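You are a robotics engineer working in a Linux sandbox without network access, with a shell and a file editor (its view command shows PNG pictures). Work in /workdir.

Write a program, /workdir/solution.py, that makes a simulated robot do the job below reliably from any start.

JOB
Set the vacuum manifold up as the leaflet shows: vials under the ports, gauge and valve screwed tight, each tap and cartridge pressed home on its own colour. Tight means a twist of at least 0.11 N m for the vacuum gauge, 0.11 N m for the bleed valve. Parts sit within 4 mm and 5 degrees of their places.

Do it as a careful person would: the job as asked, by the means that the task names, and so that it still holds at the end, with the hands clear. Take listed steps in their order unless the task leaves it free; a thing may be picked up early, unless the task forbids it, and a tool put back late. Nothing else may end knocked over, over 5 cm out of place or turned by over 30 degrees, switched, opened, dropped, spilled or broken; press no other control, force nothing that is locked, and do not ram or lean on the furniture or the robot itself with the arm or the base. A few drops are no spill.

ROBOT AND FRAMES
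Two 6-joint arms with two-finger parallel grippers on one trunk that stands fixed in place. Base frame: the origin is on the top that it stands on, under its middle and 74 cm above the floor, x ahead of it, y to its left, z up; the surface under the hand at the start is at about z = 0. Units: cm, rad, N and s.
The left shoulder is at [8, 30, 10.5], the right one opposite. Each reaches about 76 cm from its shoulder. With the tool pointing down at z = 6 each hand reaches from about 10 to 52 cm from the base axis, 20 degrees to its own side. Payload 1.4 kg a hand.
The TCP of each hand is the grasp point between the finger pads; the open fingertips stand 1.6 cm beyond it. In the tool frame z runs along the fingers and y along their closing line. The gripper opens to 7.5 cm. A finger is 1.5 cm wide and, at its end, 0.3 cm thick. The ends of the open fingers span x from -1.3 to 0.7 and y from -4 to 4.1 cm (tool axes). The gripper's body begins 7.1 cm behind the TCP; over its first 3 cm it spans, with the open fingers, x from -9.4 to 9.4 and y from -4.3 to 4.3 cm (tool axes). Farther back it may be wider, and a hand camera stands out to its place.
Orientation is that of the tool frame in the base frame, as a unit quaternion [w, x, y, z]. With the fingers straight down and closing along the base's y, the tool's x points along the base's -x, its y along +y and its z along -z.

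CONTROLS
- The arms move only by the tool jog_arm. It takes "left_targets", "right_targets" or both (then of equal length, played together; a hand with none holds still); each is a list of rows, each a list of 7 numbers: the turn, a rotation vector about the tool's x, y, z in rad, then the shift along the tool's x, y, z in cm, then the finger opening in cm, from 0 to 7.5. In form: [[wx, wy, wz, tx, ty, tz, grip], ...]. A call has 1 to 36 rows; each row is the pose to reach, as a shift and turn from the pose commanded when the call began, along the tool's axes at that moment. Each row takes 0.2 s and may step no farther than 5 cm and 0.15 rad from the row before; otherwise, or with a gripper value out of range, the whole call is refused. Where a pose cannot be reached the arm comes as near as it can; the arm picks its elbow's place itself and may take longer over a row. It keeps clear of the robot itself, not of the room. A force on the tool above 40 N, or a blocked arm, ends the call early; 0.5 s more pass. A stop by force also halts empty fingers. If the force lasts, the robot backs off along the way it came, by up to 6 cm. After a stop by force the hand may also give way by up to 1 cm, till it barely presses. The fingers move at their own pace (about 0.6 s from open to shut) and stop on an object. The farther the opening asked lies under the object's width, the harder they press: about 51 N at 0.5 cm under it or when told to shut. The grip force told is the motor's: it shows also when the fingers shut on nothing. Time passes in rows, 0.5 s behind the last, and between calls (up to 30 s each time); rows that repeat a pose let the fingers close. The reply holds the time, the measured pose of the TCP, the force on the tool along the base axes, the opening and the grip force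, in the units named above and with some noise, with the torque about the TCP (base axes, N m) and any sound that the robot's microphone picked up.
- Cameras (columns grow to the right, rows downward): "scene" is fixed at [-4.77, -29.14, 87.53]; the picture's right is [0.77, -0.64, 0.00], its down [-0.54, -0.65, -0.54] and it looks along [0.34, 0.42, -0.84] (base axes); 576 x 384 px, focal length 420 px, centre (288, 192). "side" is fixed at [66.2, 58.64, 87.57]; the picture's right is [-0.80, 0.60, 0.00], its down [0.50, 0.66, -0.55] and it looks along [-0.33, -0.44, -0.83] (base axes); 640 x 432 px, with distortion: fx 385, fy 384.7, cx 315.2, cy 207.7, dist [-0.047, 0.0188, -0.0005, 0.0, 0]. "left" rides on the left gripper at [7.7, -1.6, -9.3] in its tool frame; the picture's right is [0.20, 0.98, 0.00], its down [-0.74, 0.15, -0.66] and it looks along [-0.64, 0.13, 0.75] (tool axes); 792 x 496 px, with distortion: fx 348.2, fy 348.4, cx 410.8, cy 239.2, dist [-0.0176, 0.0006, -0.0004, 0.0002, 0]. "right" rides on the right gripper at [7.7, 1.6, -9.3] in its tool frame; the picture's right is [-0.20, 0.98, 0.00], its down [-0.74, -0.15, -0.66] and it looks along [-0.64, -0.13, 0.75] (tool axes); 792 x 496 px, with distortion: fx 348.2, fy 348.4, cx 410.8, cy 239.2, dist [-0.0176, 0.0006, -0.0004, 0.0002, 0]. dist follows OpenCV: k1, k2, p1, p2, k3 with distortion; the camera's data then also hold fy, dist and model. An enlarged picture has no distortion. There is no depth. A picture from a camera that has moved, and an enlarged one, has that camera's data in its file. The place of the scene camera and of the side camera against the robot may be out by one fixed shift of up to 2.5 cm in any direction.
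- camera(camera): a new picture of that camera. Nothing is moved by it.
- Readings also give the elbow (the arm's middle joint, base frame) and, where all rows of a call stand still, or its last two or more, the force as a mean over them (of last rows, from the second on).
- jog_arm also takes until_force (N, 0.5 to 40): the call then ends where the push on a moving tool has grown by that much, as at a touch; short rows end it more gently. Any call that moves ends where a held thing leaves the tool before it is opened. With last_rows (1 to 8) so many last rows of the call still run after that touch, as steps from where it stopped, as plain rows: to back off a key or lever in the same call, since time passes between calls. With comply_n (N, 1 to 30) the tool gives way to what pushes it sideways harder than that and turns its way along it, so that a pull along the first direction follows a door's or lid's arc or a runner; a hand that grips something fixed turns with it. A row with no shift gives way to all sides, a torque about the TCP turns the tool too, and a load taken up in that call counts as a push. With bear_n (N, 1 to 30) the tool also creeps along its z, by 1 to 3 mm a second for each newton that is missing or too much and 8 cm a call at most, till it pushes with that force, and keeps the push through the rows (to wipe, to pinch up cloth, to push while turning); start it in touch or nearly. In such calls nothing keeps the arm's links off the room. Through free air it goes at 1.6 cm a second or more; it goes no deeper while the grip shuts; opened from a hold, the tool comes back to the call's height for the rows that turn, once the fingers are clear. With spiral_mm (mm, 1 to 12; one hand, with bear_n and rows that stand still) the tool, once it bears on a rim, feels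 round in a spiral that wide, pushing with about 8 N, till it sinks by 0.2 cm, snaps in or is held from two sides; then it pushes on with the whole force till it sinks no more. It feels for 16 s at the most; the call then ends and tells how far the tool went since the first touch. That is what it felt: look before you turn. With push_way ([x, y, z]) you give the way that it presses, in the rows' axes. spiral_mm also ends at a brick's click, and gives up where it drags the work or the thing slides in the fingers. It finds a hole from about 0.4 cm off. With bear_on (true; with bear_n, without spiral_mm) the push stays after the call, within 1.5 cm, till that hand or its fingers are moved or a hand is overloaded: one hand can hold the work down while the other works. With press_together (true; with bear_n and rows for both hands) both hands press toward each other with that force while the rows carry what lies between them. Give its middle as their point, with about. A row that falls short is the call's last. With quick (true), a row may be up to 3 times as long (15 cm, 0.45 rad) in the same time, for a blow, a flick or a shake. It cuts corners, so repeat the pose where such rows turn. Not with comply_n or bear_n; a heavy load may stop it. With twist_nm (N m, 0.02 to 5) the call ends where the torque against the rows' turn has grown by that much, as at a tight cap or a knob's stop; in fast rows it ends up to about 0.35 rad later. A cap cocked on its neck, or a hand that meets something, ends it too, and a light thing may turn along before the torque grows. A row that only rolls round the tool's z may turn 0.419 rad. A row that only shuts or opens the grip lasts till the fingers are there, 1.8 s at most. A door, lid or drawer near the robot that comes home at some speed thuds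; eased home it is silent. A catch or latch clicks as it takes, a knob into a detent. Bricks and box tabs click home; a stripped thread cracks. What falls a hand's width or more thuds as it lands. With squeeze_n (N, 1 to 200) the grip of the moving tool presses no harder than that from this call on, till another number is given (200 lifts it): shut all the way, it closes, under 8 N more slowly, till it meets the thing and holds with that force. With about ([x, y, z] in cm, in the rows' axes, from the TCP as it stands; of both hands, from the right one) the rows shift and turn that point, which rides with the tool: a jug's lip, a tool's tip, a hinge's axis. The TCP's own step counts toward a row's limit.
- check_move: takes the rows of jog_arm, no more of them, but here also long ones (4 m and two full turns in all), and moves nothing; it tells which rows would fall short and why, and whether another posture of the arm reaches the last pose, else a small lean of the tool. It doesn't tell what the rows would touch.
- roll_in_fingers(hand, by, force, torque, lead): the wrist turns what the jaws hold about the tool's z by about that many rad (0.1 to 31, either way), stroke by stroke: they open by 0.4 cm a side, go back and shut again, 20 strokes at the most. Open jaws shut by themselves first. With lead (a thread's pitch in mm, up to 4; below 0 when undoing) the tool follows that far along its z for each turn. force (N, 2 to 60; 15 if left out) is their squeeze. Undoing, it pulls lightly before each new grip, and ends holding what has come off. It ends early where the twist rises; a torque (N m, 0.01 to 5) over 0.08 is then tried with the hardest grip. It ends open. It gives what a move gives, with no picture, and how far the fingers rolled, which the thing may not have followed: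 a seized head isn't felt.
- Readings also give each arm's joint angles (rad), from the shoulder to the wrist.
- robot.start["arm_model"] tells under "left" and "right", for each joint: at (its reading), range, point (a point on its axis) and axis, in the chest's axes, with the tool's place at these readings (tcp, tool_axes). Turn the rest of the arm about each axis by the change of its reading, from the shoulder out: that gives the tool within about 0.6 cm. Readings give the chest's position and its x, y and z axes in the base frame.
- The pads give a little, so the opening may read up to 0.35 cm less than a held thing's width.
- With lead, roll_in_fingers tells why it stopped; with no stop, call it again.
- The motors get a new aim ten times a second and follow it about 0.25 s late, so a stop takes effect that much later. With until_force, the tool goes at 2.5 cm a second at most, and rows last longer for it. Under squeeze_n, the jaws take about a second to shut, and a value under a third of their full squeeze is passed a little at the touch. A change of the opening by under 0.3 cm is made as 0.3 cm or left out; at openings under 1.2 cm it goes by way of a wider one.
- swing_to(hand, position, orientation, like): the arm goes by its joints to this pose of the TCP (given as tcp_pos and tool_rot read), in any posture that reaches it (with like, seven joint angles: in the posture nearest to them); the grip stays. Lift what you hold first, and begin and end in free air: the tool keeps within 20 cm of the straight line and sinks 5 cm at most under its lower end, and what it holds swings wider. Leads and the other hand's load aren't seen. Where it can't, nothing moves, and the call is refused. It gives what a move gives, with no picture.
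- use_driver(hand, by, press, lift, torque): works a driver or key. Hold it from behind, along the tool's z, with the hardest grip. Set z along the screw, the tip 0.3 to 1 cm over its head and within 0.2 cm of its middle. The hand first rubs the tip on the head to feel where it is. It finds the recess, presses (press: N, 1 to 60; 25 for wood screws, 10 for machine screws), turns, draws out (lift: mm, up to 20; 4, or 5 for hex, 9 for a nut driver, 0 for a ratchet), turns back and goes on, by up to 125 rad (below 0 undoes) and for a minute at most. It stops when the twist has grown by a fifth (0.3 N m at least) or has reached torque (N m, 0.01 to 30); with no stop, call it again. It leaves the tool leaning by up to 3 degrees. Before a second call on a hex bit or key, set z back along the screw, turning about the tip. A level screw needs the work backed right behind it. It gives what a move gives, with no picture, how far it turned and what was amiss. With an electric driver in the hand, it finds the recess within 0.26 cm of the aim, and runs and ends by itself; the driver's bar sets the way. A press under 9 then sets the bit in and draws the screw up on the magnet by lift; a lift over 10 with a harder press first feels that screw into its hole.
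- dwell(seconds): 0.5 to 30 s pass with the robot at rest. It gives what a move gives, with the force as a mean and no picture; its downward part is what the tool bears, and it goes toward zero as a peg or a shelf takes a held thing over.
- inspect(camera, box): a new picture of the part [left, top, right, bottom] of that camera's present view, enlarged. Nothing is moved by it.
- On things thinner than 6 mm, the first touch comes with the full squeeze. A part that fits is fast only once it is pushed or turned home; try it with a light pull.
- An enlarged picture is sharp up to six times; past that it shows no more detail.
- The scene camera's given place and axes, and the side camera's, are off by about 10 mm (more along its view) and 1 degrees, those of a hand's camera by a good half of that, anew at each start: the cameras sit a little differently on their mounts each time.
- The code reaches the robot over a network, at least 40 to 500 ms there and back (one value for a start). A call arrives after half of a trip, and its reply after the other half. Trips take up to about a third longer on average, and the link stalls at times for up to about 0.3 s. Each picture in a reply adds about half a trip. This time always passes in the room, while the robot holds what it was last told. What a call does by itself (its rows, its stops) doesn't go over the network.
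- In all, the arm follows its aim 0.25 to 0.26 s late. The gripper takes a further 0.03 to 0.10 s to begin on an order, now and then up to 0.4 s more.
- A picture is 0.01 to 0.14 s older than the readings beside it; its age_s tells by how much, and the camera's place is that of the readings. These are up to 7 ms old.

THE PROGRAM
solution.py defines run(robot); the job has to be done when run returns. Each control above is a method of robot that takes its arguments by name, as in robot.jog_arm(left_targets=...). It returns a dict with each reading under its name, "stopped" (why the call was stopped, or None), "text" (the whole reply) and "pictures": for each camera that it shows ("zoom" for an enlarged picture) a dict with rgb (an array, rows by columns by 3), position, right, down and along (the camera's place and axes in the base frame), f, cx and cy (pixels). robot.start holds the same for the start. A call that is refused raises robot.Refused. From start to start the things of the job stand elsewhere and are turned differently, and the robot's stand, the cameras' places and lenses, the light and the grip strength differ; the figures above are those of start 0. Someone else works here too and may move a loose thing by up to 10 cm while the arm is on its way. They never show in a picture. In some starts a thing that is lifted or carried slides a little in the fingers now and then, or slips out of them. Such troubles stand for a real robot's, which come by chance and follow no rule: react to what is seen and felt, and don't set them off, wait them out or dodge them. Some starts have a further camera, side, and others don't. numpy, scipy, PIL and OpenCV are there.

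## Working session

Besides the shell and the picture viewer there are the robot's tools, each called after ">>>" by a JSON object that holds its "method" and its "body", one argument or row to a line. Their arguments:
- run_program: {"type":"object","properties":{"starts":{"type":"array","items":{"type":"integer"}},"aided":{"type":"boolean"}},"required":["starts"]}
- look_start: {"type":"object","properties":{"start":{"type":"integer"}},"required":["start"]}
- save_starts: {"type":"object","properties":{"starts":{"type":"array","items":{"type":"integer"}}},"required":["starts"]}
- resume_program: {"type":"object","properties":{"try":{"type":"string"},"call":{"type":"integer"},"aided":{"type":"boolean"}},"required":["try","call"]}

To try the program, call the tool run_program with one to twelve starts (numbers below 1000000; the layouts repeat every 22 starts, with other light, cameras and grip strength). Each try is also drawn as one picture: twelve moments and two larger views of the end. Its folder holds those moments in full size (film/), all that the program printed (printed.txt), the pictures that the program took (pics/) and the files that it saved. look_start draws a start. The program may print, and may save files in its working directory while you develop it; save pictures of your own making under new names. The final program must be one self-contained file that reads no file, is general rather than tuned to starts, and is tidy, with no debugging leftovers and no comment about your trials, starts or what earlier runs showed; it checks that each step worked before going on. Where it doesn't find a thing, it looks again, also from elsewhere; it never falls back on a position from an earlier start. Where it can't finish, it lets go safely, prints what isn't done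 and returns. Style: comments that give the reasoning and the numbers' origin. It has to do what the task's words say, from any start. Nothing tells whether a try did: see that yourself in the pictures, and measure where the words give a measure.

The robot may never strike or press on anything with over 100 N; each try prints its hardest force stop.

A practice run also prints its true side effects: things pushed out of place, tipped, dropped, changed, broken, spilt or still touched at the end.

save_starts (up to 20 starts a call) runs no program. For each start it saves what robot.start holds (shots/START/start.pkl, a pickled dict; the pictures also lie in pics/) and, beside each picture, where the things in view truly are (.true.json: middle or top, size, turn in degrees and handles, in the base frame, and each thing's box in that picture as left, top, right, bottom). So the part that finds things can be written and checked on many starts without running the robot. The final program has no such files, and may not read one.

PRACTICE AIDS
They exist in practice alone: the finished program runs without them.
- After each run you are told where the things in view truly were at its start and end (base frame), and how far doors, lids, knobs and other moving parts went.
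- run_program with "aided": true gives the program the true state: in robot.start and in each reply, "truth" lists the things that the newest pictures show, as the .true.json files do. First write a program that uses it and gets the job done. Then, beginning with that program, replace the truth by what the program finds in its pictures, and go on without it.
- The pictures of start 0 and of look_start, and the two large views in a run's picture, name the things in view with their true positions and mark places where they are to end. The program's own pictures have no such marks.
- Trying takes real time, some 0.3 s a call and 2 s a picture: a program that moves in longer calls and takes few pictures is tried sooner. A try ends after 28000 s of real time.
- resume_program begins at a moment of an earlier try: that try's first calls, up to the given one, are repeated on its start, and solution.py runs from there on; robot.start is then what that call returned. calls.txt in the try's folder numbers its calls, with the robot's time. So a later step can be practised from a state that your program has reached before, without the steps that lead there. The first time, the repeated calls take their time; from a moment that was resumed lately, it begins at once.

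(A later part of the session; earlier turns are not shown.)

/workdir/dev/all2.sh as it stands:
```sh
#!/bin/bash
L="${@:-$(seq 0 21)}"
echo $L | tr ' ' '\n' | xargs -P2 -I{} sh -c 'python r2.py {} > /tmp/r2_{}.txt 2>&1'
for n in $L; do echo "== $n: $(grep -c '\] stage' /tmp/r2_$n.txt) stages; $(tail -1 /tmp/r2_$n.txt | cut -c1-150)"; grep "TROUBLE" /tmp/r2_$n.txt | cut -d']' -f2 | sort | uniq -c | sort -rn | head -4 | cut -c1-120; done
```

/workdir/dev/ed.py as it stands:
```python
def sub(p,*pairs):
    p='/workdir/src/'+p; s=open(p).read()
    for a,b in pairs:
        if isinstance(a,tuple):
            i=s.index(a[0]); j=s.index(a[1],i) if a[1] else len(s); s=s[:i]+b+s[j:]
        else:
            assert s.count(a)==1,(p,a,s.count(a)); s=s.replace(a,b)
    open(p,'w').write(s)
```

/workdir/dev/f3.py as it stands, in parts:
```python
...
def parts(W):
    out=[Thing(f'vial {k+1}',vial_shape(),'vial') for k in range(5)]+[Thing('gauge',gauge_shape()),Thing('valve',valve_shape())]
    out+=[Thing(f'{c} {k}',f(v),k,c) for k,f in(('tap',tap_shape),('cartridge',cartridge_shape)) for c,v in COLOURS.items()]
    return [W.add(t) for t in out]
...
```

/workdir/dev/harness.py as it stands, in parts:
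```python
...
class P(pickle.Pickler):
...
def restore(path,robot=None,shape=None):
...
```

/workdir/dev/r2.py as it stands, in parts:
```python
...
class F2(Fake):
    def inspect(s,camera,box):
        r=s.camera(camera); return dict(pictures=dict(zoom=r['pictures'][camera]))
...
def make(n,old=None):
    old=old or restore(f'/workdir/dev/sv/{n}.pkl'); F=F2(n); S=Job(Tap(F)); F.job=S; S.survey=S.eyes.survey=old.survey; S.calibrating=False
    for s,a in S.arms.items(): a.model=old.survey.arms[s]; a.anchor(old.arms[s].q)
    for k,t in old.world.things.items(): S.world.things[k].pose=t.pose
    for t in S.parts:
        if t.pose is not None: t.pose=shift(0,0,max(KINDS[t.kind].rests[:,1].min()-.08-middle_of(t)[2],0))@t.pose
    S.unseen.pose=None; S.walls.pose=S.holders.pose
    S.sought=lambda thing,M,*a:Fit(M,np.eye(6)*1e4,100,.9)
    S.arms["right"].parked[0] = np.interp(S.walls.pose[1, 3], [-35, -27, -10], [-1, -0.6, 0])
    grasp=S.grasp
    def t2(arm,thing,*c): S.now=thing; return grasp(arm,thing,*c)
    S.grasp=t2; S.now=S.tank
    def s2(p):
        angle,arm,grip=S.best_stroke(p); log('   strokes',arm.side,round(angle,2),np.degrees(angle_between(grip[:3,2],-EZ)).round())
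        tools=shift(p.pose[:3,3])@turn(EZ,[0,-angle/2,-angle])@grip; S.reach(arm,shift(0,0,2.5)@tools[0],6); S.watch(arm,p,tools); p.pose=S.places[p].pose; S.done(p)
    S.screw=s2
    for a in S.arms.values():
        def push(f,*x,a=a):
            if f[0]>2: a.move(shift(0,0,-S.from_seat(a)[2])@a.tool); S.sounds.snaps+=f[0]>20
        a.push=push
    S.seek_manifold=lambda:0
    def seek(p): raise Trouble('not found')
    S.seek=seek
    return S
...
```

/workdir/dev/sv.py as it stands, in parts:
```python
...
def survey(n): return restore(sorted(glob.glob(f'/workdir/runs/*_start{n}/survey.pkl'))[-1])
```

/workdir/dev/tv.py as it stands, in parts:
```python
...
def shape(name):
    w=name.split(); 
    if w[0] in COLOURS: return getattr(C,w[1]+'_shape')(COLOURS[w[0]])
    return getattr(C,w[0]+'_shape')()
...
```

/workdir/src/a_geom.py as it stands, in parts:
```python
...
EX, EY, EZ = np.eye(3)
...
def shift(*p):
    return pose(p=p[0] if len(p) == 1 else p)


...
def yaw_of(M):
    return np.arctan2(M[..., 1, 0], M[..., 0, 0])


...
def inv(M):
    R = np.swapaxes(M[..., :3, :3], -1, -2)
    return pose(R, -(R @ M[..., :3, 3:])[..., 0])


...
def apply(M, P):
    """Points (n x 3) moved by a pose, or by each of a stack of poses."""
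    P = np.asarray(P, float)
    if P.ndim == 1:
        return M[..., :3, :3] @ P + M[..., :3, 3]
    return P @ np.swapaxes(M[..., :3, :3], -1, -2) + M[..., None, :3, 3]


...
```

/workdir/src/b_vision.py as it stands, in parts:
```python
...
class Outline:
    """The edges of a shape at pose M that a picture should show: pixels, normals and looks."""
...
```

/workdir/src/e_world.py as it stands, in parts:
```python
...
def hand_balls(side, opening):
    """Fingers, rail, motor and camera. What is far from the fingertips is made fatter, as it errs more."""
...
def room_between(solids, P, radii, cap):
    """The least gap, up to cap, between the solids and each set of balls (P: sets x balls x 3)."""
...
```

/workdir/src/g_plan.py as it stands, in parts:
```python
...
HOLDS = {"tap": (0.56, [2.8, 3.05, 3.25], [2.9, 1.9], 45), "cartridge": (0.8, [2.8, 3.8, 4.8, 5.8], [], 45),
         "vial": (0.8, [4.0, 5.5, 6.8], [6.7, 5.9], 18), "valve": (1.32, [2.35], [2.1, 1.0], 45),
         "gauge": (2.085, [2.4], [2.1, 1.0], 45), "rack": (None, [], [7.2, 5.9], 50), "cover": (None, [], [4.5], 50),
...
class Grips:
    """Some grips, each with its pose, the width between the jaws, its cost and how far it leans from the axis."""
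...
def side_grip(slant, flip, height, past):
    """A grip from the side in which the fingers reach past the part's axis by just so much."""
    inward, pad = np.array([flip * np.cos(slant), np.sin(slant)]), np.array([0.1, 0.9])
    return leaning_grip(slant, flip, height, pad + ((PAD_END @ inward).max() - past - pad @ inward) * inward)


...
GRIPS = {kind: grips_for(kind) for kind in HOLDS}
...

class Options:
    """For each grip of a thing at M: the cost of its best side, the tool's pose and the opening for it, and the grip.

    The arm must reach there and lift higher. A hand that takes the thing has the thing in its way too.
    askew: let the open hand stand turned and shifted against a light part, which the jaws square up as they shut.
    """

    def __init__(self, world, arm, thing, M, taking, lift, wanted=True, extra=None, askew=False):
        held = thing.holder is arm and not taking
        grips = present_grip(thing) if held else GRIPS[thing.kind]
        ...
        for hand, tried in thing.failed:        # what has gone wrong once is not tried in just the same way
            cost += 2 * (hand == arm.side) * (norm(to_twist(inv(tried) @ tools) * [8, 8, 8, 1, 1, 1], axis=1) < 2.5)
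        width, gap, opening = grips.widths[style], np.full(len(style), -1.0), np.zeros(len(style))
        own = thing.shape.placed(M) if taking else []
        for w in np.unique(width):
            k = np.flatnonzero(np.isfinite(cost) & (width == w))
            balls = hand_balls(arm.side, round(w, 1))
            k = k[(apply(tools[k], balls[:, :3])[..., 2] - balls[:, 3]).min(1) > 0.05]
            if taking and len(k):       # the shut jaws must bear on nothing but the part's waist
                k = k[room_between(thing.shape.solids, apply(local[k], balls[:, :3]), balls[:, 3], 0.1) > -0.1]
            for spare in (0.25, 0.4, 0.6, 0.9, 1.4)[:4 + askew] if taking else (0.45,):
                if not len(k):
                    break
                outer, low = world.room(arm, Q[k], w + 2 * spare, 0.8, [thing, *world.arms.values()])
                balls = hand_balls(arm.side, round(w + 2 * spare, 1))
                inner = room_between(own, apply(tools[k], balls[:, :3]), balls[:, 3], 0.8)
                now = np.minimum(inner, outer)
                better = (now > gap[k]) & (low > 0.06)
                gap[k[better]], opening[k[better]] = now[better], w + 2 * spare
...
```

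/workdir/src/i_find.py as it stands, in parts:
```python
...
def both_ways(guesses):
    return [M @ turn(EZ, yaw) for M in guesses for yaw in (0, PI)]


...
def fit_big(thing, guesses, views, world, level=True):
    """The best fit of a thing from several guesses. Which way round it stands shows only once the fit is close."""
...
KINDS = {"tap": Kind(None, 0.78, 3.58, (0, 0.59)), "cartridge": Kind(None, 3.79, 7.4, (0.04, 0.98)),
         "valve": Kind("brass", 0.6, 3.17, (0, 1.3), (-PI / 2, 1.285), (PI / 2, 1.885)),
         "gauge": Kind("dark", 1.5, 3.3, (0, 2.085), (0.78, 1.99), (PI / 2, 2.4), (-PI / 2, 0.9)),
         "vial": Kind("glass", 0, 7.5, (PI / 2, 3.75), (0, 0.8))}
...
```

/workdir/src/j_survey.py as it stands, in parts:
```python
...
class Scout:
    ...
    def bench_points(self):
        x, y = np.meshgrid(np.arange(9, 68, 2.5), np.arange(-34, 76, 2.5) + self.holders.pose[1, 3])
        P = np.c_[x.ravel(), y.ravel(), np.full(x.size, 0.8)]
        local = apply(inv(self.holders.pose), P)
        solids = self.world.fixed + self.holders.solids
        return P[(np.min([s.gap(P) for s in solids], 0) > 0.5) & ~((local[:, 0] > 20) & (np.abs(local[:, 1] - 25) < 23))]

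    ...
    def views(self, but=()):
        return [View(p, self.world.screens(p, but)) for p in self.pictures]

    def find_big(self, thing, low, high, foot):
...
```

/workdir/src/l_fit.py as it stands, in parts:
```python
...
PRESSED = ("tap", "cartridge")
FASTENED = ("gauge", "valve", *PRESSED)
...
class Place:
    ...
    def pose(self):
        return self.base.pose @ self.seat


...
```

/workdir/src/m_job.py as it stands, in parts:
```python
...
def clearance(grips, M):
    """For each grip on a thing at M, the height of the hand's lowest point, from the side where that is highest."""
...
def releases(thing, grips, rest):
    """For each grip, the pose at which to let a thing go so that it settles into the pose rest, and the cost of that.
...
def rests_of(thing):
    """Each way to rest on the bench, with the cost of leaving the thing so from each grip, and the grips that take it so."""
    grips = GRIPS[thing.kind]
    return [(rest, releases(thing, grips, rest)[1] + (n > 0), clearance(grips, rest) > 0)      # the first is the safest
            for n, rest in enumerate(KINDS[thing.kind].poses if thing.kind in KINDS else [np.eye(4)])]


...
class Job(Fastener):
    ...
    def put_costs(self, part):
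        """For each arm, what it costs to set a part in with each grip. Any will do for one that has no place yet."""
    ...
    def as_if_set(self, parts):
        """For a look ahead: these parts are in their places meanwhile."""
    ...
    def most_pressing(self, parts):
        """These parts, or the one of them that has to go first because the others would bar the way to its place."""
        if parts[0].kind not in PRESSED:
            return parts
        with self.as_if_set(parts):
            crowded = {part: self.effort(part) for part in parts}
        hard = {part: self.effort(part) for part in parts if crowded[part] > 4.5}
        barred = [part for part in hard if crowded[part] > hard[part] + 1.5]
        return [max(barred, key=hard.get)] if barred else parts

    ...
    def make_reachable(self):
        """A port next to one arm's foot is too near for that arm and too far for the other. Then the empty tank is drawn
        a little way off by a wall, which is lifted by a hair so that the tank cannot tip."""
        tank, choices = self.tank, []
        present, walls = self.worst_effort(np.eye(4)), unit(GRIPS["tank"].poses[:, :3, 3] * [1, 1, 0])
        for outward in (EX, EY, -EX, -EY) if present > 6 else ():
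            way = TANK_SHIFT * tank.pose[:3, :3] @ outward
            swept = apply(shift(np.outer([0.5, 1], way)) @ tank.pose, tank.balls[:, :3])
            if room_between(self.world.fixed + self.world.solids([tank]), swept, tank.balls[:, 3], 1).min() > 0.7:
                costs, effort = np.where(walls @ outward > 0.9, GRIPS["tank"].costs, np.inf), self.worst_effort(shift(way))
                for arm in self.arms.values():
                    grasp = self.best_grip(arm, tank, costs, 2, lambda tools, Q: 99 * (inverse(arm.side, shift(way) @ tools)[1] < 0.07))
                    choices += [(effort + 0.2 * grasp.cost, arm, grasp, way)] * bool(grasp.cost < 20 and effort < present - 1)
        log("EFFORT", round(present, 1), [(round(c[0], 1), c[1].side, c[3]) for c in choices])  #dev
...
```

```bash
cd /workdir/src; cat > /tmp/e1.py <<'E'
import sys; sys.path.insert(0,'/workdir/dev')
from ed import sub
sub('g_plan.py',
("""class Options:
""",'''def bear_on_waist(thing, grips, width):
    """In which of these grips the shut jaws bear on nothing else, such as a flange or a lever."""
    balls = hand_balls("left", round(width, 1))
    return room_between(thing.shape.solids, apply(grips, balls[:, :3]), balls[:, 3], 0.1) > -0.1


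class Options:
'''),
("""            if taking and len(k):       # the shut jaws must bear on nothing but the part's waist
                k = k[room_between(thing.shape.solids, apply(local[k], balls[:, :3]), balls[:, 3], 0.1) > -0.1]
""","""            if taking and len(k):
                k = k[bear_on_waist(thing, local[k], w)]
"""))
sub('m_job.py',
("""    return [(rest, releases(thing, grips, rest)[1] + (n > 0), clearance(grips, rest) > 0)      # the first is the safest
""","""    sound = np.array([bear_on_waist(thing, grips.turns @ M, width).any() for M, width in zip(grips.poses, grips.widths)])
    return [(rest, releases(thing, grips, rest)[1] + (n > 0), sound & (clearance(grips, rest) > 0))      # the first is the safest
"""))
E
python /tmp/e1.py; grep -n "KINDS = " -B22 -A14 i_find.py | cut -c1-170; cd ../dev; grep -h EFFORT ../runs/016*/log.txt | cut -c1-150; cat > t8.py <<'E'
from r2 import *
for n in (11,12):
  S=make(n); part=S.fittings[1]; G=GRIPS['valve']
  print(n,'tank',S.tank.pose[:2,3],np.degrees(yaw_of(S.tank.pose)))
  with S.as_if_set([S.rack,S.cover]):
    pc=S.put_costs(part)
    for a,c in pc.items(): k=np.argsort(c)[:8]; print(a.side,[(round(np.degrees(G.slants[i])),int(np.sign(G.poses[i][1,1])),round(float(c[i]),1)) for i in k if c[i]<99])
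for rest,leaving,takes in rests_of(part):
    print('rest',rest[2,2].round(2),'takes',sorted({(round(np.degrees(G.slants[i])),int(np.sign(G.poses[i][1,1]))) for i in np.flatnonzero(takes)}))
    print('   leaving',sorted({(round(np.degrees(G.slants[i])),int(np.sign(G.poses[i][1,1])),round(float(leaving[i]))) for i in np.flatnonzero(leaving<9)}))
E
python t8.py
```

```text
158-        if thing.kind == "tank":
159-            result.score = (result.score + fit(tank_shape(False), result.pose, pictures, spread(0.01, 0.01), [0.15], screens).score) / 2
160-        result.score -= 20 / max(result.seen, 20)
161-        return result
162-
163-    best = max(map(fitted, guesses), key=lambda r: r.score, default=Fit(None, None, 0, 0))
164-    again = both_ways([best.pose]) if best.pose is not None and thing.kind != "leaflet" else []
165-    return max([best, *map(fitted, again)], key=lambda r: r.score)
166-
167-
168-# ------------------------------------------------------------------------------- parts
169-
170-class Kind:
171-    """paint: what gives it away (None: its colour), from low to high along its axis.
172-    rests: for each way to rest on the bench, the slope of its axis and the height of the paint's middle."""
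173-
174-    def __init__(self, paint, low, high, *rests):
175-        self.paint, self.low, self.high, self.rests = paint, low, high, np.array(rests)
176-        self.middle = (low + high) / 2
177-        self.poses = [shift(0, 0, height) @ turn(EY, PI / 2 - slope) @ shift(0, 0, -self.middle) for slope, height in rests]
178-
179-
180:KINDS = {"tap": Kind(None, 0.78, 3.58, (0, 0.59)), "cartridge": Kind(None, 3.79, 7.4, (0.04, 0.98)),
181-         "valve": Kind("brass", 0.6, 3.17, (0, 1.3), (-PI / 2, 1.285), (PI / 2, 1.885)),
182-         "gauge": Kind("dark", 1.5, 3.3, (0, 2.085), (0.78, 1.99), (PI / 2, 2.4), (-PI / 2, 0.9)),
183-         "vial": Kind("glass", 0, 7.5, (PI / 2, 3.75), (0, 0.8))}
184-SURE = 0.56     # a true fit finds 50 to 80 % of the edges, and one of a wrong part seldom over 45 %
185-
186-
187-def middle_of(thing, M=None):
188-    return apply(thing.pose if M is None else M, EZ * (KINDS[thing.kind].middle if thing.kind in KINDS else 4))
189-
190-
191-def probes(thing):
192-    """Points in a part's paint and points just outside, round the paint's middle, with their weights."""
193-    kind = KINDS[thing.kind]
194-    solids = [s for s in thing.shape.solids if s.is_round and kind.low < s.centre[2] < kind.high]
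[83 t258 c49 p36] EFFORT 5.7 []
[69 t188 c40 p32] EFFORT 3.4 []
[70 t157 c36 p30] EFFORT 3.2 []
[77 t217 c43 p35] EFFORT 3.5 []
[75 t198 c37 p33] EFFORT 5.0 []
[79 t226 c43 p34] EFFORT 3.2 []
[81 t256 c45 p36] EFFORT 3.4 []
[70 t200 c43 p32] EFFORT 7.9 []
[72 t249 c39 p31] EFFORT 3.5 []
[126 t359 c59 p56] EFFORT 3.7 []
[69 t179 c32 p30] EFFORT 13.6 [(np.float64(9.3), 'left', array([3.53, 0.69, 0.  ]))]
11 tank [19.21 21.37] 93.6293359911018
left [(10, -1, 1.9), (10, -1, 2.1), (20, -1, 4.4), (0, 1, 8.7), (0, -1, 8.7), (20, -1, 9.1)]
right []
12 tank [23.57 18.71] 90.06203792834788
left [(20, -1, 0.9), (30, -1, 1.1), (10, -1, 1.2), (20, -1, 1.2), (10, -1, 1.3), (30, -1, 1.4), (0, 1, 1.9), (0, -1, 1.9)]
right [(48, -1, 3.0), (48, -1, 3.3), (42, -1, 4.1), (42, -1, 4.3), (55, -1, 6.6), (55, -1, 6.9), (61, -1, 8.0), (61, -1, 8.1)]
rest 0.0 takes [(42, 1), (48, 1), (55, -1), (55, 1), (61, -1), (61, 1), (68, -1), (68, 1), (75, 1), (78, -1), (78, 1), (90, -1), (90, 1), (105, -1), (105, 1), (120, -1), (120, 1), (128, -1), (135, -1)]
   leaving [(20, 1, 4), (30, 1, 1), (30, 1, 3), (42, -1, 2), (42, 1, 0), (48, -1, 1), (48, 1, 0), (55, -1, 0), (55, -1, 1), (55, 1, 0), (60, -1, 0), (60, 1, 0), (61, -1, 0), (61, 1, 0), (68, -1, 0), (68, 1, 0), (75, -1, 0), (75, 1, 0), (78, -1, 0), (78, 1, 0), (90, -1, 0), (90, 1, 0), (105, -1, 0), (105, 1, 0), (120, -1, 0), (120, 1, 0), (128, -1, 0), (128, 1, 1), (135, -1, 0), (135, 1, 1), (142, -1, 1), (142, 1, 2)]
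rest -1.0 takes [(135, 1), (142, 1)]
   leaving [(135, 1, 1), (142, 1, 1)]
rest 1.0 takes [(0, -1), (0, 1), (10, -1), (10, 1), (20, -1), (20, 1), (30, -1), (30, 1), (42, -1), (48, -1)]
   leaving [(0, -1, 1), (0, 1, 1), (10, -1, 1), (10, 1, 1), (20, -1, 1), (20, 1, 1), (30, -1, 1), (30, 1, 1), (42, -1, 1), (48, -1, 1)]
```

```bash
cd /workdir/dev; grep -n "def valve_shape" -A14 ../src/c_shapes.py;grep -n "def holders_shape" -A22 ../src/c_shapes.py; cat > t8.py <<'E'
from r2 import *
S=make(11); part=S.fittings[1]; P=KINDS['valve'].poses
for flip in (-1,1):
  for h,past in ((2.35,1.0),(2.35,.7),(2.6,.7),(2.6,.5),(2.8,.5),(2.8,.35)):
    sl=np.arange(46,59,2) if flip<0 else np.arange(34,47,2)
    G=Grips([(side_grip(np.radians(s),flip,h,past),2.64,0,s) for s in sl],True)
    print(flip,h,past,sl[0],'lying',clearance(G,P[0]),'up',clearance(G,P[2]))
E
python t8.py
```

```text
80:def valve_shape():
81-    return turned([(0, 0), (0.42, 0), (0.42, 0.6), (0.78, 0.6), (0.78, 1.5), (1.32, 1.5), (1.32, 3.17), (0, 3.17)],
82-                  [BRASS] * 7, extra=[circle(0, 0, 3.17, 0.27, 12, DARK)])
83-
84-
85-def gauge_shape():
86-    profile = [(0, 0), (0.425, 0), (0.425, 0.6), (0.8, 0.6), (0.8, 1.5), (1.6, 1.5), (2.085, 1.67), (2.085, 3.15),
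87-               (1.96, 3.3), (0, 3.3)]
88-    return turned(profile, [BRASS] * 4 + [DARK] * 5, extra=[circle(0, 0, 3.3, 1.87, 40, LIGHT)], step=0.25)
89-
90-
91-def handle(x, y, z):
92-    """The flat grip of the rack or the cover: its solid and its edges."""
93-    posts = [line([a, b, z[0] + 0.3], [a, b, z[1] - 0.3], 4, unit([a, b - np.mean(y), 0])) for a in x for b in y]
94-    return box(x, y, z), np.vstack([rectangle(x, y, z[1], 8, 2), *posts])
174:def holders_shape():
175-    solids, edges = [], [circle(*hole, 20 if hole[3] > 0.4 else 8, DARK) for hole in HOLDER_HOLES]
176-    for x, y, half, height, *_ in HOLDERS:
177-        solids.append(box(span(2.01, x), span(half, y), (0, height)))
178-        edges += [rectangle(span(2.01, x), span(half, y), height, 4, 14),
179-                  rectangle(span(2.01, x), span(half, y), 0, 3, 8, DARK)]
180-    return Shape(solids, edges)
181-
182-
183-def walls_shape():
184-    """The bench stands in a corner of the room. In the holders' frame, as they are screwed to the bench."""
185-    return Shape([box((-70, 60), (-45, -35.3), (0, 120)), box((34, 50), (-45, 120), (0, 120))])
186-
187-
188-def unseen_shape():
189-    """Till all is found, the hands keep off all that may be there: the tank is 10 cm high, the leaflet 26."""
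190-    return Shape([box((12, 90), (-90, 90), (0, 12)), box((53, 90), (-90, 90), (0, 28))])
191-
192-
193-# The hand, in the tool's frame. Its tips touch the bench 1.27 cm beyond the TCP that is read.
194-TIP = 1.27
195-
196-
-1 2.35 1.0 46 lying [-1.91 -1.55 -1.2  -0.84 -0.48 -0.11  0.25] up [ 1.68  1.31  0.77  0.22 -0.33 -0.87 -1.42]
-1 2.35 0.7 46 lying [-1.61 -1.25 -0.9  -0.54 -0.18  0.19  0.55] up [ 1.68  1.31  0.77  0.22 -0.33 -0.87 -1.42]
-1 2.6 0.7 46 lying [-1.61 -1.25 -0.9  -0.54 -0.18  0.19  0.55] up [ 1.93  1.56  1.02  0.47 -0.08 -0.62 -1.17]
-1 2.6 0.5 46 lying [-1.41 -1.05 -0.7  -0.34  0.02  0.39  0.75] up [ 1.93  1.56  1.02  0.47 -0.08 -0.62 -1.17]
-1 2.8 0.5 46 lying [-1.41 -1.05 -0.7  -0.34  0.02  0.39  0.75] up [ 2.13  1.76  1.22  0.67  0.12 -0.42 -0.97]
-1 2.8 0.35 46 lying [-1.26 -0.9  -0.55 -0.19  0.17  0.54  0.9 ] up [ 2.13  1.76  1.22  0.67  0.12 -0.42 -0.97]
1 2.35 1.0 34 lying [-1.98 -1.45 -0.93 -0.41 -0.09  0.27  0.26] up [ 1.41  1.04  0.67  0.31 -0.06 -0.42 -0.79]
1 2.35 0.7 34 lying [-1.69 -1.16 -0.64 -0.12  0.21  0.57  0.56] up [ 1.41  1.04  0.67  0.31 -0.06 -0.42 -0.79]
1 2.6 0.7 34 lying [-1.69 -1.16 -0.64 -0.12  0.21  0.57  0.56] up [ 1.66  1.29  0.92  0.56  0.19 -0.17 -0.54]
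1 2.6 0.5 34 lying [-1.49 -0.97 -0.45  0.07  0.41  0.77  0.76] up [ 1.66  1.29  0.92  0.56  0.19 -0.17 -0.54]
1 2.8 0.5 34 lying [-1.49 -0.97 -0.45  0.07  0.41  0.77  0.76] up [ 1.86  1.49  1.12  0.76  0.39  0.03 -0.34]
1 2.8 0.35 34 lying [-1.35 -0.82 -0.3   0.22  0.56  0.92  0.91] up [ 1.86  1.49  1.12  0.76  0.39  0.03 -0.34]
```

```bash
cd /workdir/src; cat > /tmp/e1.py <<'E'
import sys; sys.path.insert(0,'/workdir/dev')
from ed import sub
sub('g_plan.py',('"valve": (1.32, [2.35], [2.1, 1.0], 45)','"valve": (1.32, [2.3, 2.7], [2.1, 1.0], 45)'))
sub('m_job.py',("        if parts[0].kind not in PRESSED:\n            return parts\n","        if parts[0].kind not in FASTENED:\n            return parts\n"))
E
python /tmp/e1.py; cd ../dev; cat > t8.py <<'E'
from r2 import *
for n in range(22):
  old=restore(f'/workdir/dev/sv/{n}.pkl'); print(n,[round(float(t.pose[2,2]),1) for t in old.fittings],end='; ')
E
python t8.py; ./all2.sh; grep EFFORT /tmp/r2_*.txt | cut -c9-190
```

```text
== 0: 11 stages; [584 t991 c33 p178] END []
== 1: 8 stages; [573 t947 c31 p169] END []
== 2: 4 stages; [502 t844 c27 p157] END []
== 3: 4 stages; [511 t849 c26 p159] END []
== 4: 5 stages; [516 t846 c27 p162] END []
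== 5: 5 stages; [504 t835 c29 p160] END []
== 6: 8 stages; [550 t943 c30 p170] END []
== 7: 5 stages; [507 t871 c27 p158] END []
== 8: 8 stages; [550 t914 c27 p167] END []
== 9: 5 stages; [498 t848 c26 p158] END []
== 10: 9 stages; [564 t951 c43 p170] END []
== 11: 10 stages; [574 t955 c32 p175] END []
== 12: 5 stages; [500 t846 c24 p158] END []
== 13: 9 stages; [559 t979 c32 p170] END []
== 14: 6 stages; [533 t895 c27 p169] END []
== 15: 5 stages; [515 t864 c31 p160] END []
== 16: 9 stages; [570 t1015 c40 p170] END []
== 17: 11 stages; [601 t1039 c37 p178] END []
== 18: 7 stages; [550 t990 c34 p166] END []
== 19: 9 stages; [571 t999 c35 p170] END []
== 20: 6 stages; [532 t944 c32 p161] END []
== 21: 4 stages; [485 t779 c24 p155] END []
0.txt:[2 t0 c2 p0] EFFORT 9.5 []
1.txt:[2 t0 c1 p0] EFFORT 3.2 []
10.txt:[2 t0 c1 p0] EFFORT 3.8 []
11.txt:[2 t0 c2 p0] EFFORT 10.8 [(np.float64(7.7), 'left', array([ 0.23, -3.59, -0.  ])), (np.float64(7.8), 'right', array([ 0.23, -3.59, -0.  ])), (np.float64(7.2), 'left', array([ 
12.txt:[2 t0 c2 p0] EFFORT 6.3 []
13.txt:[2 t0 c1 p0] EFFORT 3.4 []
14.txt:[2 t0 c1 p0] EFFORT 3.4 []
15.txt:[2 t0 c1 p0] EFFORT 3.5 []
16.txt:[2 t0 c1 p0] EFFORT 4.9 []
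17.txt:[2 t0 c1 p0] EFFORT 3.2 []
18.txt:[2 t0 c2 p0] EFFORT 3.5 []
19.txt:[2 t0 c2 p0] EFFORT 6.2 []
2.txt:[2 t0 c1 p0] EFFORT 3.5 []
20.txt:[2 t0 c2 p0] EFFORT 3.5 []
21.txt:[2 t0 c1 p0] EFFORT 3.5 []
3.txt:[2 t0 c3 p0] EFFORT 6.4 [(np.float64(4.9), 'left', array([0.82, 3.51, 0.  ])), (np.float64(3.5), 'right', array([0.82, 3.51, 0.  ]))]
4.txt:[2 t0 c1 p0] EFFORT 3.2 []
5.txt:[2 t0 c1 p0] EFFORT 3.4 []
6.txt:[2 t0 c2 p0] EFFORT 7.2 []
7.txt:[2 t0 c1 p0] EFFORT 3.9 []
8.txt:[2 t0 c1 p0] EFFORT 3.3 []
9.txt:[2 t0 c1 p0] EFFORT 3.6 []Traceback (most recent call last):
  File "/workdir/dev/t8.py", line 3, in <module>
    old=restore(f'/workdir/dev/sv/{n}.pkl'); print(n,[round(float(t.pose[2,2]),1) for t in old.fittings],end='; ')
                                                                                           ^^^^^^^^^^^^
AttributeError: 'Scout' object has no attribute 'fittings'
```

```bash
cd /workdir/dev; sed -i 's/if present > 6 else/if present > 8 else/' ../src/m_job.py; cat f10.py; grep -n "def contrast" -A32 ../src/b_vision.py; cat > t8.py <<'E'
from r2 import *
for n in range(22):
  old=restore(f'/workdir/dev/sv/{n}.pkl'); print(n,[round(float(old.world.things[t].pose[2,2]),1) for t in ('gauge','valve')],end='; ')
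E
python t8.py
```

```text
from sv import *
from m_job import *
for n in map(int,sys.argv[1:]):
    S=restore(f'/tmp/found{n}.pkl' if n<11 else f'/workdir/runs/014_start{n+22}/survey.pkl'); old=S; 
    S.parts=[t for t in S.world.things.values() if t.kind in KINDS]
    P=S.bench_points(); low,high=np.r_[P.min(0)[:2]-5,.6],np.r_[P.max(0)[:2]+5,7.1]
    was={t.name:(t.pose,getattr(t,'score',0)) for t in S.world.things.values()}
    for t in S.parts+[S.rack,S.tank]: t.pose=t.last_pose=None
    import j_survey; j_survey.log=lambda *a:0; t0=time.time(); out=[]
    for t in (S.tank,S.rack,S.cover):
        S.find_big(t,low-8,high+8,0); M=was[t.name][0]
        out.append(f"{t.name} {t.score:.2f} yaw {np.degrees(yaw_of(t.pose)):.0f} d {norm(t.pose[:3,3]-M[:3,3]):.1f} {np.degrees(yaw_of(inv(M)@t.pose)):.0f}" if t.pose is not None else t.name+' NONE')
    find_parts(S.world,S.views(),S.parts,low,high)
    for t in S.parts:
        c=[(norm(middle_of(t)-middle_of(t,was[u.name][0])),was[u.name][1],np.degrees(angle_between(t.pose[:3,2],was[u.name][0][:3,2]))) for u in S.parts if (u.kind,u.colour)==(t.kind,t.colour) and was[u.name][0] is not None and t.pose is not None]
        if t.pose is None: out.append(f'{t.name}: NONE (was {was[t.name][1]:.2f})')
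        elif not c: out.append(f'{t.name}: NEW {t.score:.2f}')
        else:
            d,sc,an=min(c)
            if d>.4 or an>15 or t.score<SURE: out.append(f'{t.name}: {t.score:.2f} was {sc:.2f} d {d:.1f} {an:.0f}deg')
    print(n,f'{time.time()-t0:.0f}s',' | '.join(out),flush=True)
    for t in S.parts:
        if t.pose is None and t.kind!='vial' and was[t.name][0] is not None: t.pose=was[t.name][0]
    S.pictures=[]; S.sighted=set(); save(S,f'sv/{n}')
242:    def contrast(self, reach, step=0.5):
243-        """How well the picture shows each edge at offsets along its normal (1: a fair edge)."""
244-        gap = max(1, round(1 / step))
245-        offsets = np.arange(-round(reach / step) - 2 * gap, round(reach / step) + 2 * gap + 1) * step
246-        v = self.picture.at(self.uv[:, None] + offsets[:, None] * self.normal[:, None])
247-        change = v[:, gap:-3 * gap] - v[:, 3 * gap:-gap]
248-        # In the shade a colour is faint, but its share of the brightness stays. Where that share steps, so does an edge.
249-        hue = (v[..., 1:3] * self.look[:, None, 1:3]).sum(2) / (v[..., 0] + 12)
250-        any_step = ~self.look.any(1)[:, None] | (hue[:, :-4 * gap] > np.maximum(hue[:, 4 * gap:], 0) + 0.07)
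251-        # Glass in the shade is lighter than what lies behind it, not darker. But it is still greener.
252-        green = v[..., 3] * np.sign(self.look[:, None, 3])
253-        any_step |= green[:, :-4 * gap] > green[:, 4 * gap:] + 3.5
254-        strength = np.where(any_step, norm(change[..., :3], axis=2), (change * self.look[:, None]).sum(2))
255-        # A fair edge steps by 5 % of the brightness round it, and by more than the grain.
256-        return offsets[2 * gap:-2 * gap], strength / (2.5 + 0.05 * v[:, 2 * gap:-2 * gap, 0]) / self.faint
257-
258-    def match(self, reach):
259-        """For each point the offset (px) of the edge that it most likely is, and whether there is one."""
260-        offsets, c = self.contrast(reach + 0.5, max(0.5, reach / 16))
261-        peak = (c[:, 1:-1] >= c[:, :-2]) & (c[:, 1:-1] > c[:, 2:]) & (c[:, 1:-1] > 1)
262-        merit = peak * np.sqrt(np.abs(c[:, 1:-1])) * np.exp(-0.5 * (offsets[1:-1] / (0.7 * reach)) ** 2)
263-        k, i = np.arange(len(c)), merit.argmax(1) + 1
264-        a, b, d = c[k, i - 1], c[k, i], c[k, i + 1]
265-        fine = 0.5 * (a - d) / np.minimum(a - 2 * b + d, -1e-6) * (offsets[1] - offsets[0])
266-        return offsets[i] + np.clip(fine, -1, 1), peak.any(1)
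267-
268-    def support(self, moves, slack, count):
269-        """How well the picture shows about count of the edges, give or take slack, after each of these moves (px)."""
270-        pick = slice(None, None, max(1, len(self.points) // count))
271-        uv, normal, look = self.uv[pick] + moves[:, None], self.normal[pick] * slack * 0.8, self.look[pick]
272-        a, b = self.picture.at(uv - normal), self.picture.at(uv + normal)
273-        c = np.where(look.any(1), ((a - b) * look).sum(2), 0.6 * norm((a - b)[..., :3], axis=2))
274-        return np.tanh(np.maximum(c, -2) / (2.5 + 0.025 * (a + b)[..., 0]) / (3 * self.faint)).mean(1)
0 [0.7, 0.0]; 1 [1.0, -0.0]; 2 [1.0, -0.0]; 3 [1.0, 0.0]; 4 [1.0, 0.0]; 5 [-0.0, 0.0]; 6 [1.0, -0.0]; 7 [1.0, -0.0]; 8 [1.0, 0.0]; 9 [1.0, 0.0]; 10 [1.0, -0.0]; 11 [1.0, -0.0]; 12 [1.0, -0.0]; 13 [1.0, -1.0]; 14 [0.7, -0.0]; 15 [1.0, -0.0]; 16 [1.0, -0.0]; 17 [0.7, -0.0]; 18 [0.7, -0.0]; 19 [1.0, -0.0]; 20 [1.0, -0.0]; 21 [1.0, 0.0]; 
```

```bash
cd /workdir/dev; sed -e "s#restore(f'/tmp/found{n}.pkl' if n<11 else f'/workdir/runs/014_start{n+22}/survey.pkl')#restore(f'/workdir/runs/016_start{n}/survey.pkl')#" -e '/S.pictures=\[\]/d' f10.py > f16.py; (python f16.py 56 57 58 59 60 61 > /tmp/a.txt 2>&1 &  python f16.py 62 63 64 65 66 > /tmp/b.txt 2>&1; wait); cat /tmp/a.txt /tmp/b.txt | cut -c1-330
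```

```text
56 23s tank 0.66 yaw 90 d 0.4 -3 | rack 0.59 yaw -108 d 0.0 -0 | cover 0.59 yaw -99 d 0.0 -0
57 20s tank 0.60 yaw 126 d 0.0 -0 | rack 0.66 yaw 59 d 0.0 -0 | cover 0.74 yaw 178 d 0.0 0
58 19s tank 0.61 yaw -88 d 0.0 0 | rack 0.63 yaw -82 d 0.1 -0 | cover 0.69 yaw 138 d 0.0 -0
59 20s tank 0.64 yaw -90 d 0.0 0 | rack 0.59 yaw -59 d 0.0 0 | cover 0.65 yaw -9 d 0.0 -0 | valve: 0.56 was 0.55 d 0.0 0deg
60 22s tank 0.43 yaw 68 d 0.8 180 | rack 0.61 yaw 163 d 0.0 0 | cover 0.83 yaw 151 d 0.0 0 | yellow tap: 0.56 was 0.59 d 0.1 2deg
61 18s tank 0.66 yaw -91 d 0.0 -0 | rack 0.64 yaw -83 d 0.0 -0 | cover 0.59 yaw -171 d 0.0 -0 | gauge: 0.48 was 0.57 d 0.1 2deg
62 26s tank 0.71 yaw -180 d 0.0 0 | rack 0.60 yaw -134 d 0.0 0 | cover 0.70 yaw 99 d 0.0 0 | gauge: 0.48 was 0.44 d 0.0 0deg | valve: 0.53 was 0.59 d 0.1 2deg | yellow tap: 0.54 was 0.72 d 0.1 1deg | green cartridge: 0.47 was 0.47 d 0.0 0deg
63 21s tank 0.75 yaw -83 d 0.0 -0 | rack 0.55 yaw 133 d 0.0 0 | cover 0.56 yaw -80 d 0.1 0
64 20s tank 0.67 yaw 180 d 0.0 0 | rack 0.69 yaw -81 d 0.0 -0 | cover 0.66 yaw 77 d 0.0 0
65 27s tank 0.36 yaw 21 d 0.6 0 | rack 0.62 yaw -17 d 0.0 -0 | cover 0.73 yaw 122 d 0.0 0 | vial 5: 0.46 was 0.56 d 29.1 1deg | blue tap: 0.53 was 0.74 d 0.2 2deg | green cartridge: 0.56 was 0.67 d 0.1 0deg
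66 20s tank 0.67 yaw -79 d 0.0 0 | rack 0.61 yaw 161 d 0.0 0 | cover 0.71 yaw -175 d 0.0 -0
```

```bash
cd /workdir/dev; sed -n 120,166p ../src/i_find.py; grep -h "big tank" ../runs/016_start{56,60,65}/log.txt | cut -c1-120; cat > t8.py <<'E'
from sv import *
from m_job import *
import i_find,b_vision,inspect,textwrap,j_survey
j_survey.log=lambda *a:0
src=textwrap.dedent(inspect.getsource(b_vision.Outline.contrast))
for n in (56,60,65):
  for th in ('3.5','999'):
    exec(src.replace('+ 3.5','+ '+th),b_vision.__dict__); b_vision.Outline.contrast=b_vision.contrast
    S=restore(f'/workdir/runs/016_start{n}/survey.pkl'); M=S.tank.pose; views=S.views([S.tank]); out=[]
    for t in S.parts+[S.tank]: t.pose=None
    for g in both_ways([M]):
        i_find.both_ways,bw=(lambda x:[]),i_find.both_ways
        r=fit_big(S.tank,[g],views,S.world); i_find.both_ways=bw
        out.append((round(float(r.score),3),r.seen,(inv(M)@r.pose)[:3,3].round(1),round(np.degrees(yaw_of(inv(M)@r.pose)),1)))
    print(n,th,out)
E
python t8.py
```

```text
    """The rack or the cover, by the edges of its top. foot: the height that it stands at."""
    edges = top_edges(plate)
    found = edge_guesses(views, [shift(*low[:2], foot + edges[0, 2])], high - low, edges, 0.35, np.radians(np.arange(0, 360, 3)))
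    return both_ways(M for _, M in found)


def fallen_guesses(plate, views, middle):
    """A plate that has fallen may lean on anything, so its edges are sought in planes of every slope up to 45 degrees.
    Their steps leave no edge more than 1 cm out of a plane, which the views' different sides can bear."""
    views, found = best_views(views, middle, 5), []
    for ring in range(4):
        for heading in np.linspace(0, 2 * PI, 6 * ring, endpoint=False) if ring else [0]:
            slope = turn(rot(heading * EZ) @ EX, 0.24 * ring)
            planes = [shift(middle) @ slope @ shift(-22, -22, up) for up in np.arange(-7 - 2 * ring, 8 + 2 * ring, 2)]
            found += edge_guesses(views, planes, [44, 44], top_edges(plate), 0.5, np.radians(np.arange(0, 360, 4)))
    found = [(merit, M) for merit, M in found if -1.5 < foot_height(plate, M) < TANK_TOP + 1]
    return both_ways(M for _, M in sorted(found, key=lambda f: -f[0])[:8])


def tank_guesses(views, low, high):
    """Its walls are greener than the air round them."""
    P = lattice([*low[:2], 2.5], [*high[:2], 8], 0.5)[:, :, ::3]
    field = fused(views, P, lambda picture, uv: np.clip(picture.at(uv)[..., 3:], -10, 25)).mean(2)[..., 0]
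    rings = [rectangle(*(span(half + out) for half in TANK_HALF), 0, 44, 22)[:, :2] for out in (-0.4, 1.2)]
    signs = np.repeat([1, -1], len(rings[0]))
    found = matches(field[None], 0.5, np.vstack(rings), lambda yaw: signs, 2, np.radians(np.arange(0, 180, 3)))
    return both_ways(shift(*low[:2], 0) @ M for _, _, M in found)


def fit_big(thing, guesses, views, world, level=True):
    """The best fit of a thing from several guesses. Which way round it stands shows only once the fit is close."""
    def screens(picture):
        return world.screens(picture, [thing])

    def fitted(M):
        pictures = [v.picture for v in best_views(views, M[:3, 3] + 4 * EZ, 10)]
        prior = spread([0.05, 0.05, 3], [1, 1, 0.02]) if level else spread([8, 6, 3], 1)
        result = fit(thing.shape, M, pictures, prior, narrowing(2 if thing.kind == "leaflet" else 1, 0.15), screens)
        if thing.kind == "tank":
            result.score = (result.score + fit(tank_shape(False), result.pose, pictures, spread(0.01, 0.01), [0.15], screens).score) / 2
        result.score -= 20 / max(result.seen, 20)
        return result

    best = max(map(fitted, guesses), key=lambda r: r.score, default=Fit(None, None, 0, 0))
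    again = both_ways([best.pose]) if best.pose is not None and thing.kind != "leaflet" else []
    return max([best, *map(fitted, again)], key=lambda r: r.score)

[70 t196 c10 p30] big tank 0.41 754 (array([22.99, 18.78]), 93)
[70 t196 c13 p30] big tank 0.41 754 (array([22.99, 18.78]), 93)
[126 t352 c51 p51] big tank 0.64 216 (array([23.38, 18.65]), -90)
[67 t161 c8 p29] big tank 0.56 698 (array([27.03, 14.92]), -112)
[67 t161 c10 p29] big tank 0.6 840 (array([27.03, 14.9 ]), -112)
[63 t142 c6 p28] big tank 0.5 510 (array([18.16, 13.25]), 21)
[63 t142 c8 p28] big tank 0.5 510 (array([18.16, 13.25]), 21)
56 3.5 [(0.428, 838, array([ 0.1, -0.1, -0. ]), np.float64(-0.4)), (0.297, 1199, array([ 0. , -0.4, -0. ]), np.float64(177.5))]
56 999 [(0.419, 842, array([ 0., -0., -0.]), np.float64(-0.3)), (0.271, 1196, array([ 0. , -0.4, -0. ]), np.float64(177.5))]
60 3.5 [(0.623, 840, array([-0.,  0., -0.]), np.float64(0.0)), (0.434, 933, array([-0.,  0., -0.]), np.float64(-180.0))]
60 999 [(0.588, 840, array([-0.,  0., -0.]), np.float64(0.0)), (0.402, 933, array([-0.,  0., -0.]), np.float64(-180.0))]
65 3.5 [(0.574, 1695, array([ 0., -0., -0.]), np.float64(0.2)), (0.35, 1420, array([ 0. , -0.1, -0. ]), np.float64(-179.9))]
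65 999 [(0.535, 1694, array([ 0., -0., -0.]), np.float64(0.3)), (0.326, 1417, array([ 0., -0., -0.]), np.float64(-179.7))]
```

```bash
cd /workdir/src; cat > /tmp/e1.py <<'E'
import sys; sys.path.insert(0,'/workdir/dev')
from ed import sub
sub('i_find.py',("""    again = both_ways([best.pose]) if best.pose is not None and thing.kind != "leaflet" else []
    return max([best, *map(fitted, again)], key=lambda r: r.score)
""","""    # A glass wall has several edges side by side, and a fit may have caught on the wrong one.
    steps = [[0, 0, 0]] + [way * 0.7 for way in (EX, EY, -EX, -EY) if thing.kind == "tank"]
    again = both_ways(best.pose @ shift(step) for step in steps) if best.pose is not None and thing.kind != "leaflet" else []
    return max([best, *map(fitted, again)], key=lambda r: r.score)
"""))
E
python /tmp/e1.py; cd ../dev; cat > t8.py <<'E'
from sv import *
from m_job import *
import j_survey
j_survey.log=lambda *a:0
for f in sys.argv[1:]:
    S=restore(f); M=S.tank.pose; P=S.bench_points(); low,high=np.r_[P.min(0)[:2]-5,.6],np.r_[P.max(0)[:2]+5,7.1]; was=S.tank.score
    for t in S.parts+[S.rack,S.tank]: t.pose=t.last_pose=None
    t0=time.time(); S.find_big(S.tank,low-8,high+8,0); t=S.tank
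    print(f[14:25],f"was {was:.2f} now {t.score:.2f}",(inv(M)@t.pose)[:2,3].round(1),round(np.degrees(yaw_of(inv(M)@t.pose))),f'{time.time()-t0:.0f}s',flush=True)
E
ls /workdir/runs/01[56]_*/survey.pkl | xargs -P2 -n 11 python t8.py
```

```text
016_start56 was 0.41 now 0.66 [ 0.  -0.4] -3 3s
015_start44 was 0.52 now 0.52 [-0.  0.] 0 3s
016_start57 was 0.59 now 0.60 [ 0. -0.] 0 3s
015_start46 was 0.61 now 0.67 [-0.  -0.1] 0 4s
016_start58 was 0.58 now 0.62 [0. 0.] 0 3s
015_start47 was 0.53 now 0.58 [-0.1  0.1] 0 4s
016_start59 was 0.61 now 0.64 [-0.  0.] 0 4s
015_start48 was 0.60 now 0.62 [-0.  0.] 0 4s
016_start60 was 0.60 now 0.61 [ 0. -0.] 0 3s
016_start61 was 0.63 now 0.67 [-0. -0.] 0 3s
015_start49 was 0.61 now 0.63 [-0. -0.] 0 4s
016_start62 was 0.69 now 0.72 [0. 0.] 0 3s
015_start50 was 0.58 now 0.58 [-0. -0.] 0 4s
016_start63 was 0.74 now 0.75 [0. 0.] 0 3s
015_start51 was 0.65 now 0.71 [ 0.1 -0. ] 0 4s
016_start64 was 0.66 now 0.67 [0. 0.] 0 3s
015_start52 was 0.53 now 0.56 [-0.  0.] 0 4s
016_start65 was 0.50 now 0.58 [ 0. -0.] 0 5s
015_start53 was 0.68 now 0.69 [-0.  0.] 0 4s
016_start66 was 0.67 now 0.67 [-0. -0.] 0 3s
015_start54 was 0.56 now 0.57 [ 0. -0.] 0 3s
015_start55 was 0.56 now 0.63 [-0. -0.] 0 3s
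```

```bash
cd /workdir; for n in 56 58 59 60 61 62 63 64 65 66; do echo "== $n: $(grep -h TROUBLE runs/016_start$n/log.txt | cut -d']' -f2- | cut -c10-75 | sort | uniq -c | sort -rn | awk '{$1=$1};1' | tr '\n' ';' | cut -c1-520)"; done; grep -n "get round" -B8 runs/016_start65/log.txt | grep -v paint | cut -c1-170 | head -30
```

```text
== 56: 5 the left arm cannot reach there;1 the valve is not where it was seen;1 the valve does not go in;1 the rack does not go in;1 the jaws have not shut on the valve as they should;
== 58: 2 the blue cartridge does not go in;1 the jaws do not get round the rack;
== 59: 5 the right arm is in the way;1 the red tap does not go in;1 the jaws do not get round the yellow cartridge;1 the blue tap does not sit in its place;
== 60: 1 the red tap does not sit in its place;1 the jaws have not shut on the purple tap as they should;1 the jaws do not get round the green tap;
== 61: 1 the jaws do not get round the vial 3;
== 62: 4 the manifold was not found;4 the manifold is not where it was seen;2 the valve is not where it was seen;1 the valve does not go in;1 the jaws have not shut on the valve as they should;1 the jaws do not get round the purple tap;1 the jaws do not get round the gauge;1 no grip on the purple tap;
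== 63: 1 the rack is not where it was seen;1 the rack has slid in the jaws;1 the rack does not go in;
== 64: 1 the jaws have not shut on the green cartridge as they should;1 the jaws do not get round the yellow cartridge;1 the jaws do not get round the purple tap;1 the green cartridge is not where it was seen;1 the cover does not go in;
== 65: 10 the vial 5 was not found;4 the jaws do not get round the blue tap;2 no grip on the vial 5;1 the vial 5 is not where it was seen;
== 66: 2 the jaws have not shut on the blue tap as they should;1 the blue tap is not where it was seen;
113-[367 t891 c199 p131] parts [('vial 5', None)] 1
114-[388 t944 c201 p141] parts [] 0
115-[388 t944 c201 p141] PLAN blue tap 9.8
116-[390 t951 c201 p142] take blue tap right slant 61 width 1.12 open 2.9 askew 0 score 0.88 106 moved [-0.18  0.02  0.04] at [ 57.81 -15.44   0.63]
118-[395 t957 c201 p142]    close on [0.03 0.02 0.34] [0.09 0.07 0.32] spare 0.9
119-[397 t960 c201 p142]    close on [0.28 0.01 0.71] [0.28 0.01 0.71] spare 0.9
120-[399 t962 c201 p142]    close on [0.14 0.06 0.59] [0.14 0.06 0.59] spare 0.9
121:[400 t964 c201 p142] TROUBLE the jaws do not get round the blue tap
122-[400 t964 c202 p142] PLAN blue tap 11.4
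123-[404 t974 c202 p143] take blue tap right slant 61 width 1.12 open 2.3 askew 0 score 0.87 104 moved [ 0.05 -0.13 -0.  ] at [ 57.64 -15.42   0.67]
125-[406 t978 c202 p143]    close on [0.16 0.03 0.75] [0.16 0.03 0.75] spare 0.6
126-[410 t982 c202 p143]    close on [0.05 0.1  0.73] [0.05 0.1  0.73] spare 0.6
127-[412 t985 c202 p143]    close on [0.21 0.02 1.05] [0.21 0.02 1.05] spare 0.6
128:[413 t986 c202 p143] TROUBLE the jaws do not get round the blue tap
129-[413 t986 c202 p143] PLAN blue tap 11.5
130-[416 t996 c202 p144] take blue tap right slant 78 width 1.12 open 2.3 askew 0 score 0.86 106 moved [-0.04  0.11 -0.  ] at [ 57.69 -15.55   0.67]
132-[424 t1006 c202 p144]    close on [-0.17  0.33  0.23] [-0.15  0.23  0.23] spare 0.25
133-[433 t1016 c202 p144]    close on [-0.15 -0.12  0.29] [-0.24  0.05  0.3 ] spare 0.25
134-[440 t1023 c202 p144]    close on [ 0.28 -0.05  0.97] [ 0.28 -0.05  0.97] spare 0.25
135:[441 t1024 c202 p144] TROUBLE the jaws do not get round the blue tap
136-[441 t1024 c202 p144] PLAN blue tap 12.0
137-[445 t1036 c203 p145] take blue tap right slant 48 width 1.12 open 2.3 askew 0 score 0.82 91 moved [0.11 0.01 0.03] at [ 57.65 -15.43   0.66]
139-[451 t1044 c203 p145]    close on [0.03 0.12 0.52] [0.03 0.12 0.52] spare 0.25
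140-[456 t1049 c203 p145]    close on [0.37 0.02 1.16] [0.37 0.02 1.16] spare 0.25
141-[463 t1057 c203 p145]    close on [0.35 0.06 1.03] [0.35 0.06 1.03] spare 0.25
142:[464 t1058 c203 p145] TROUBLE the jaws do not get round the blue tap
```

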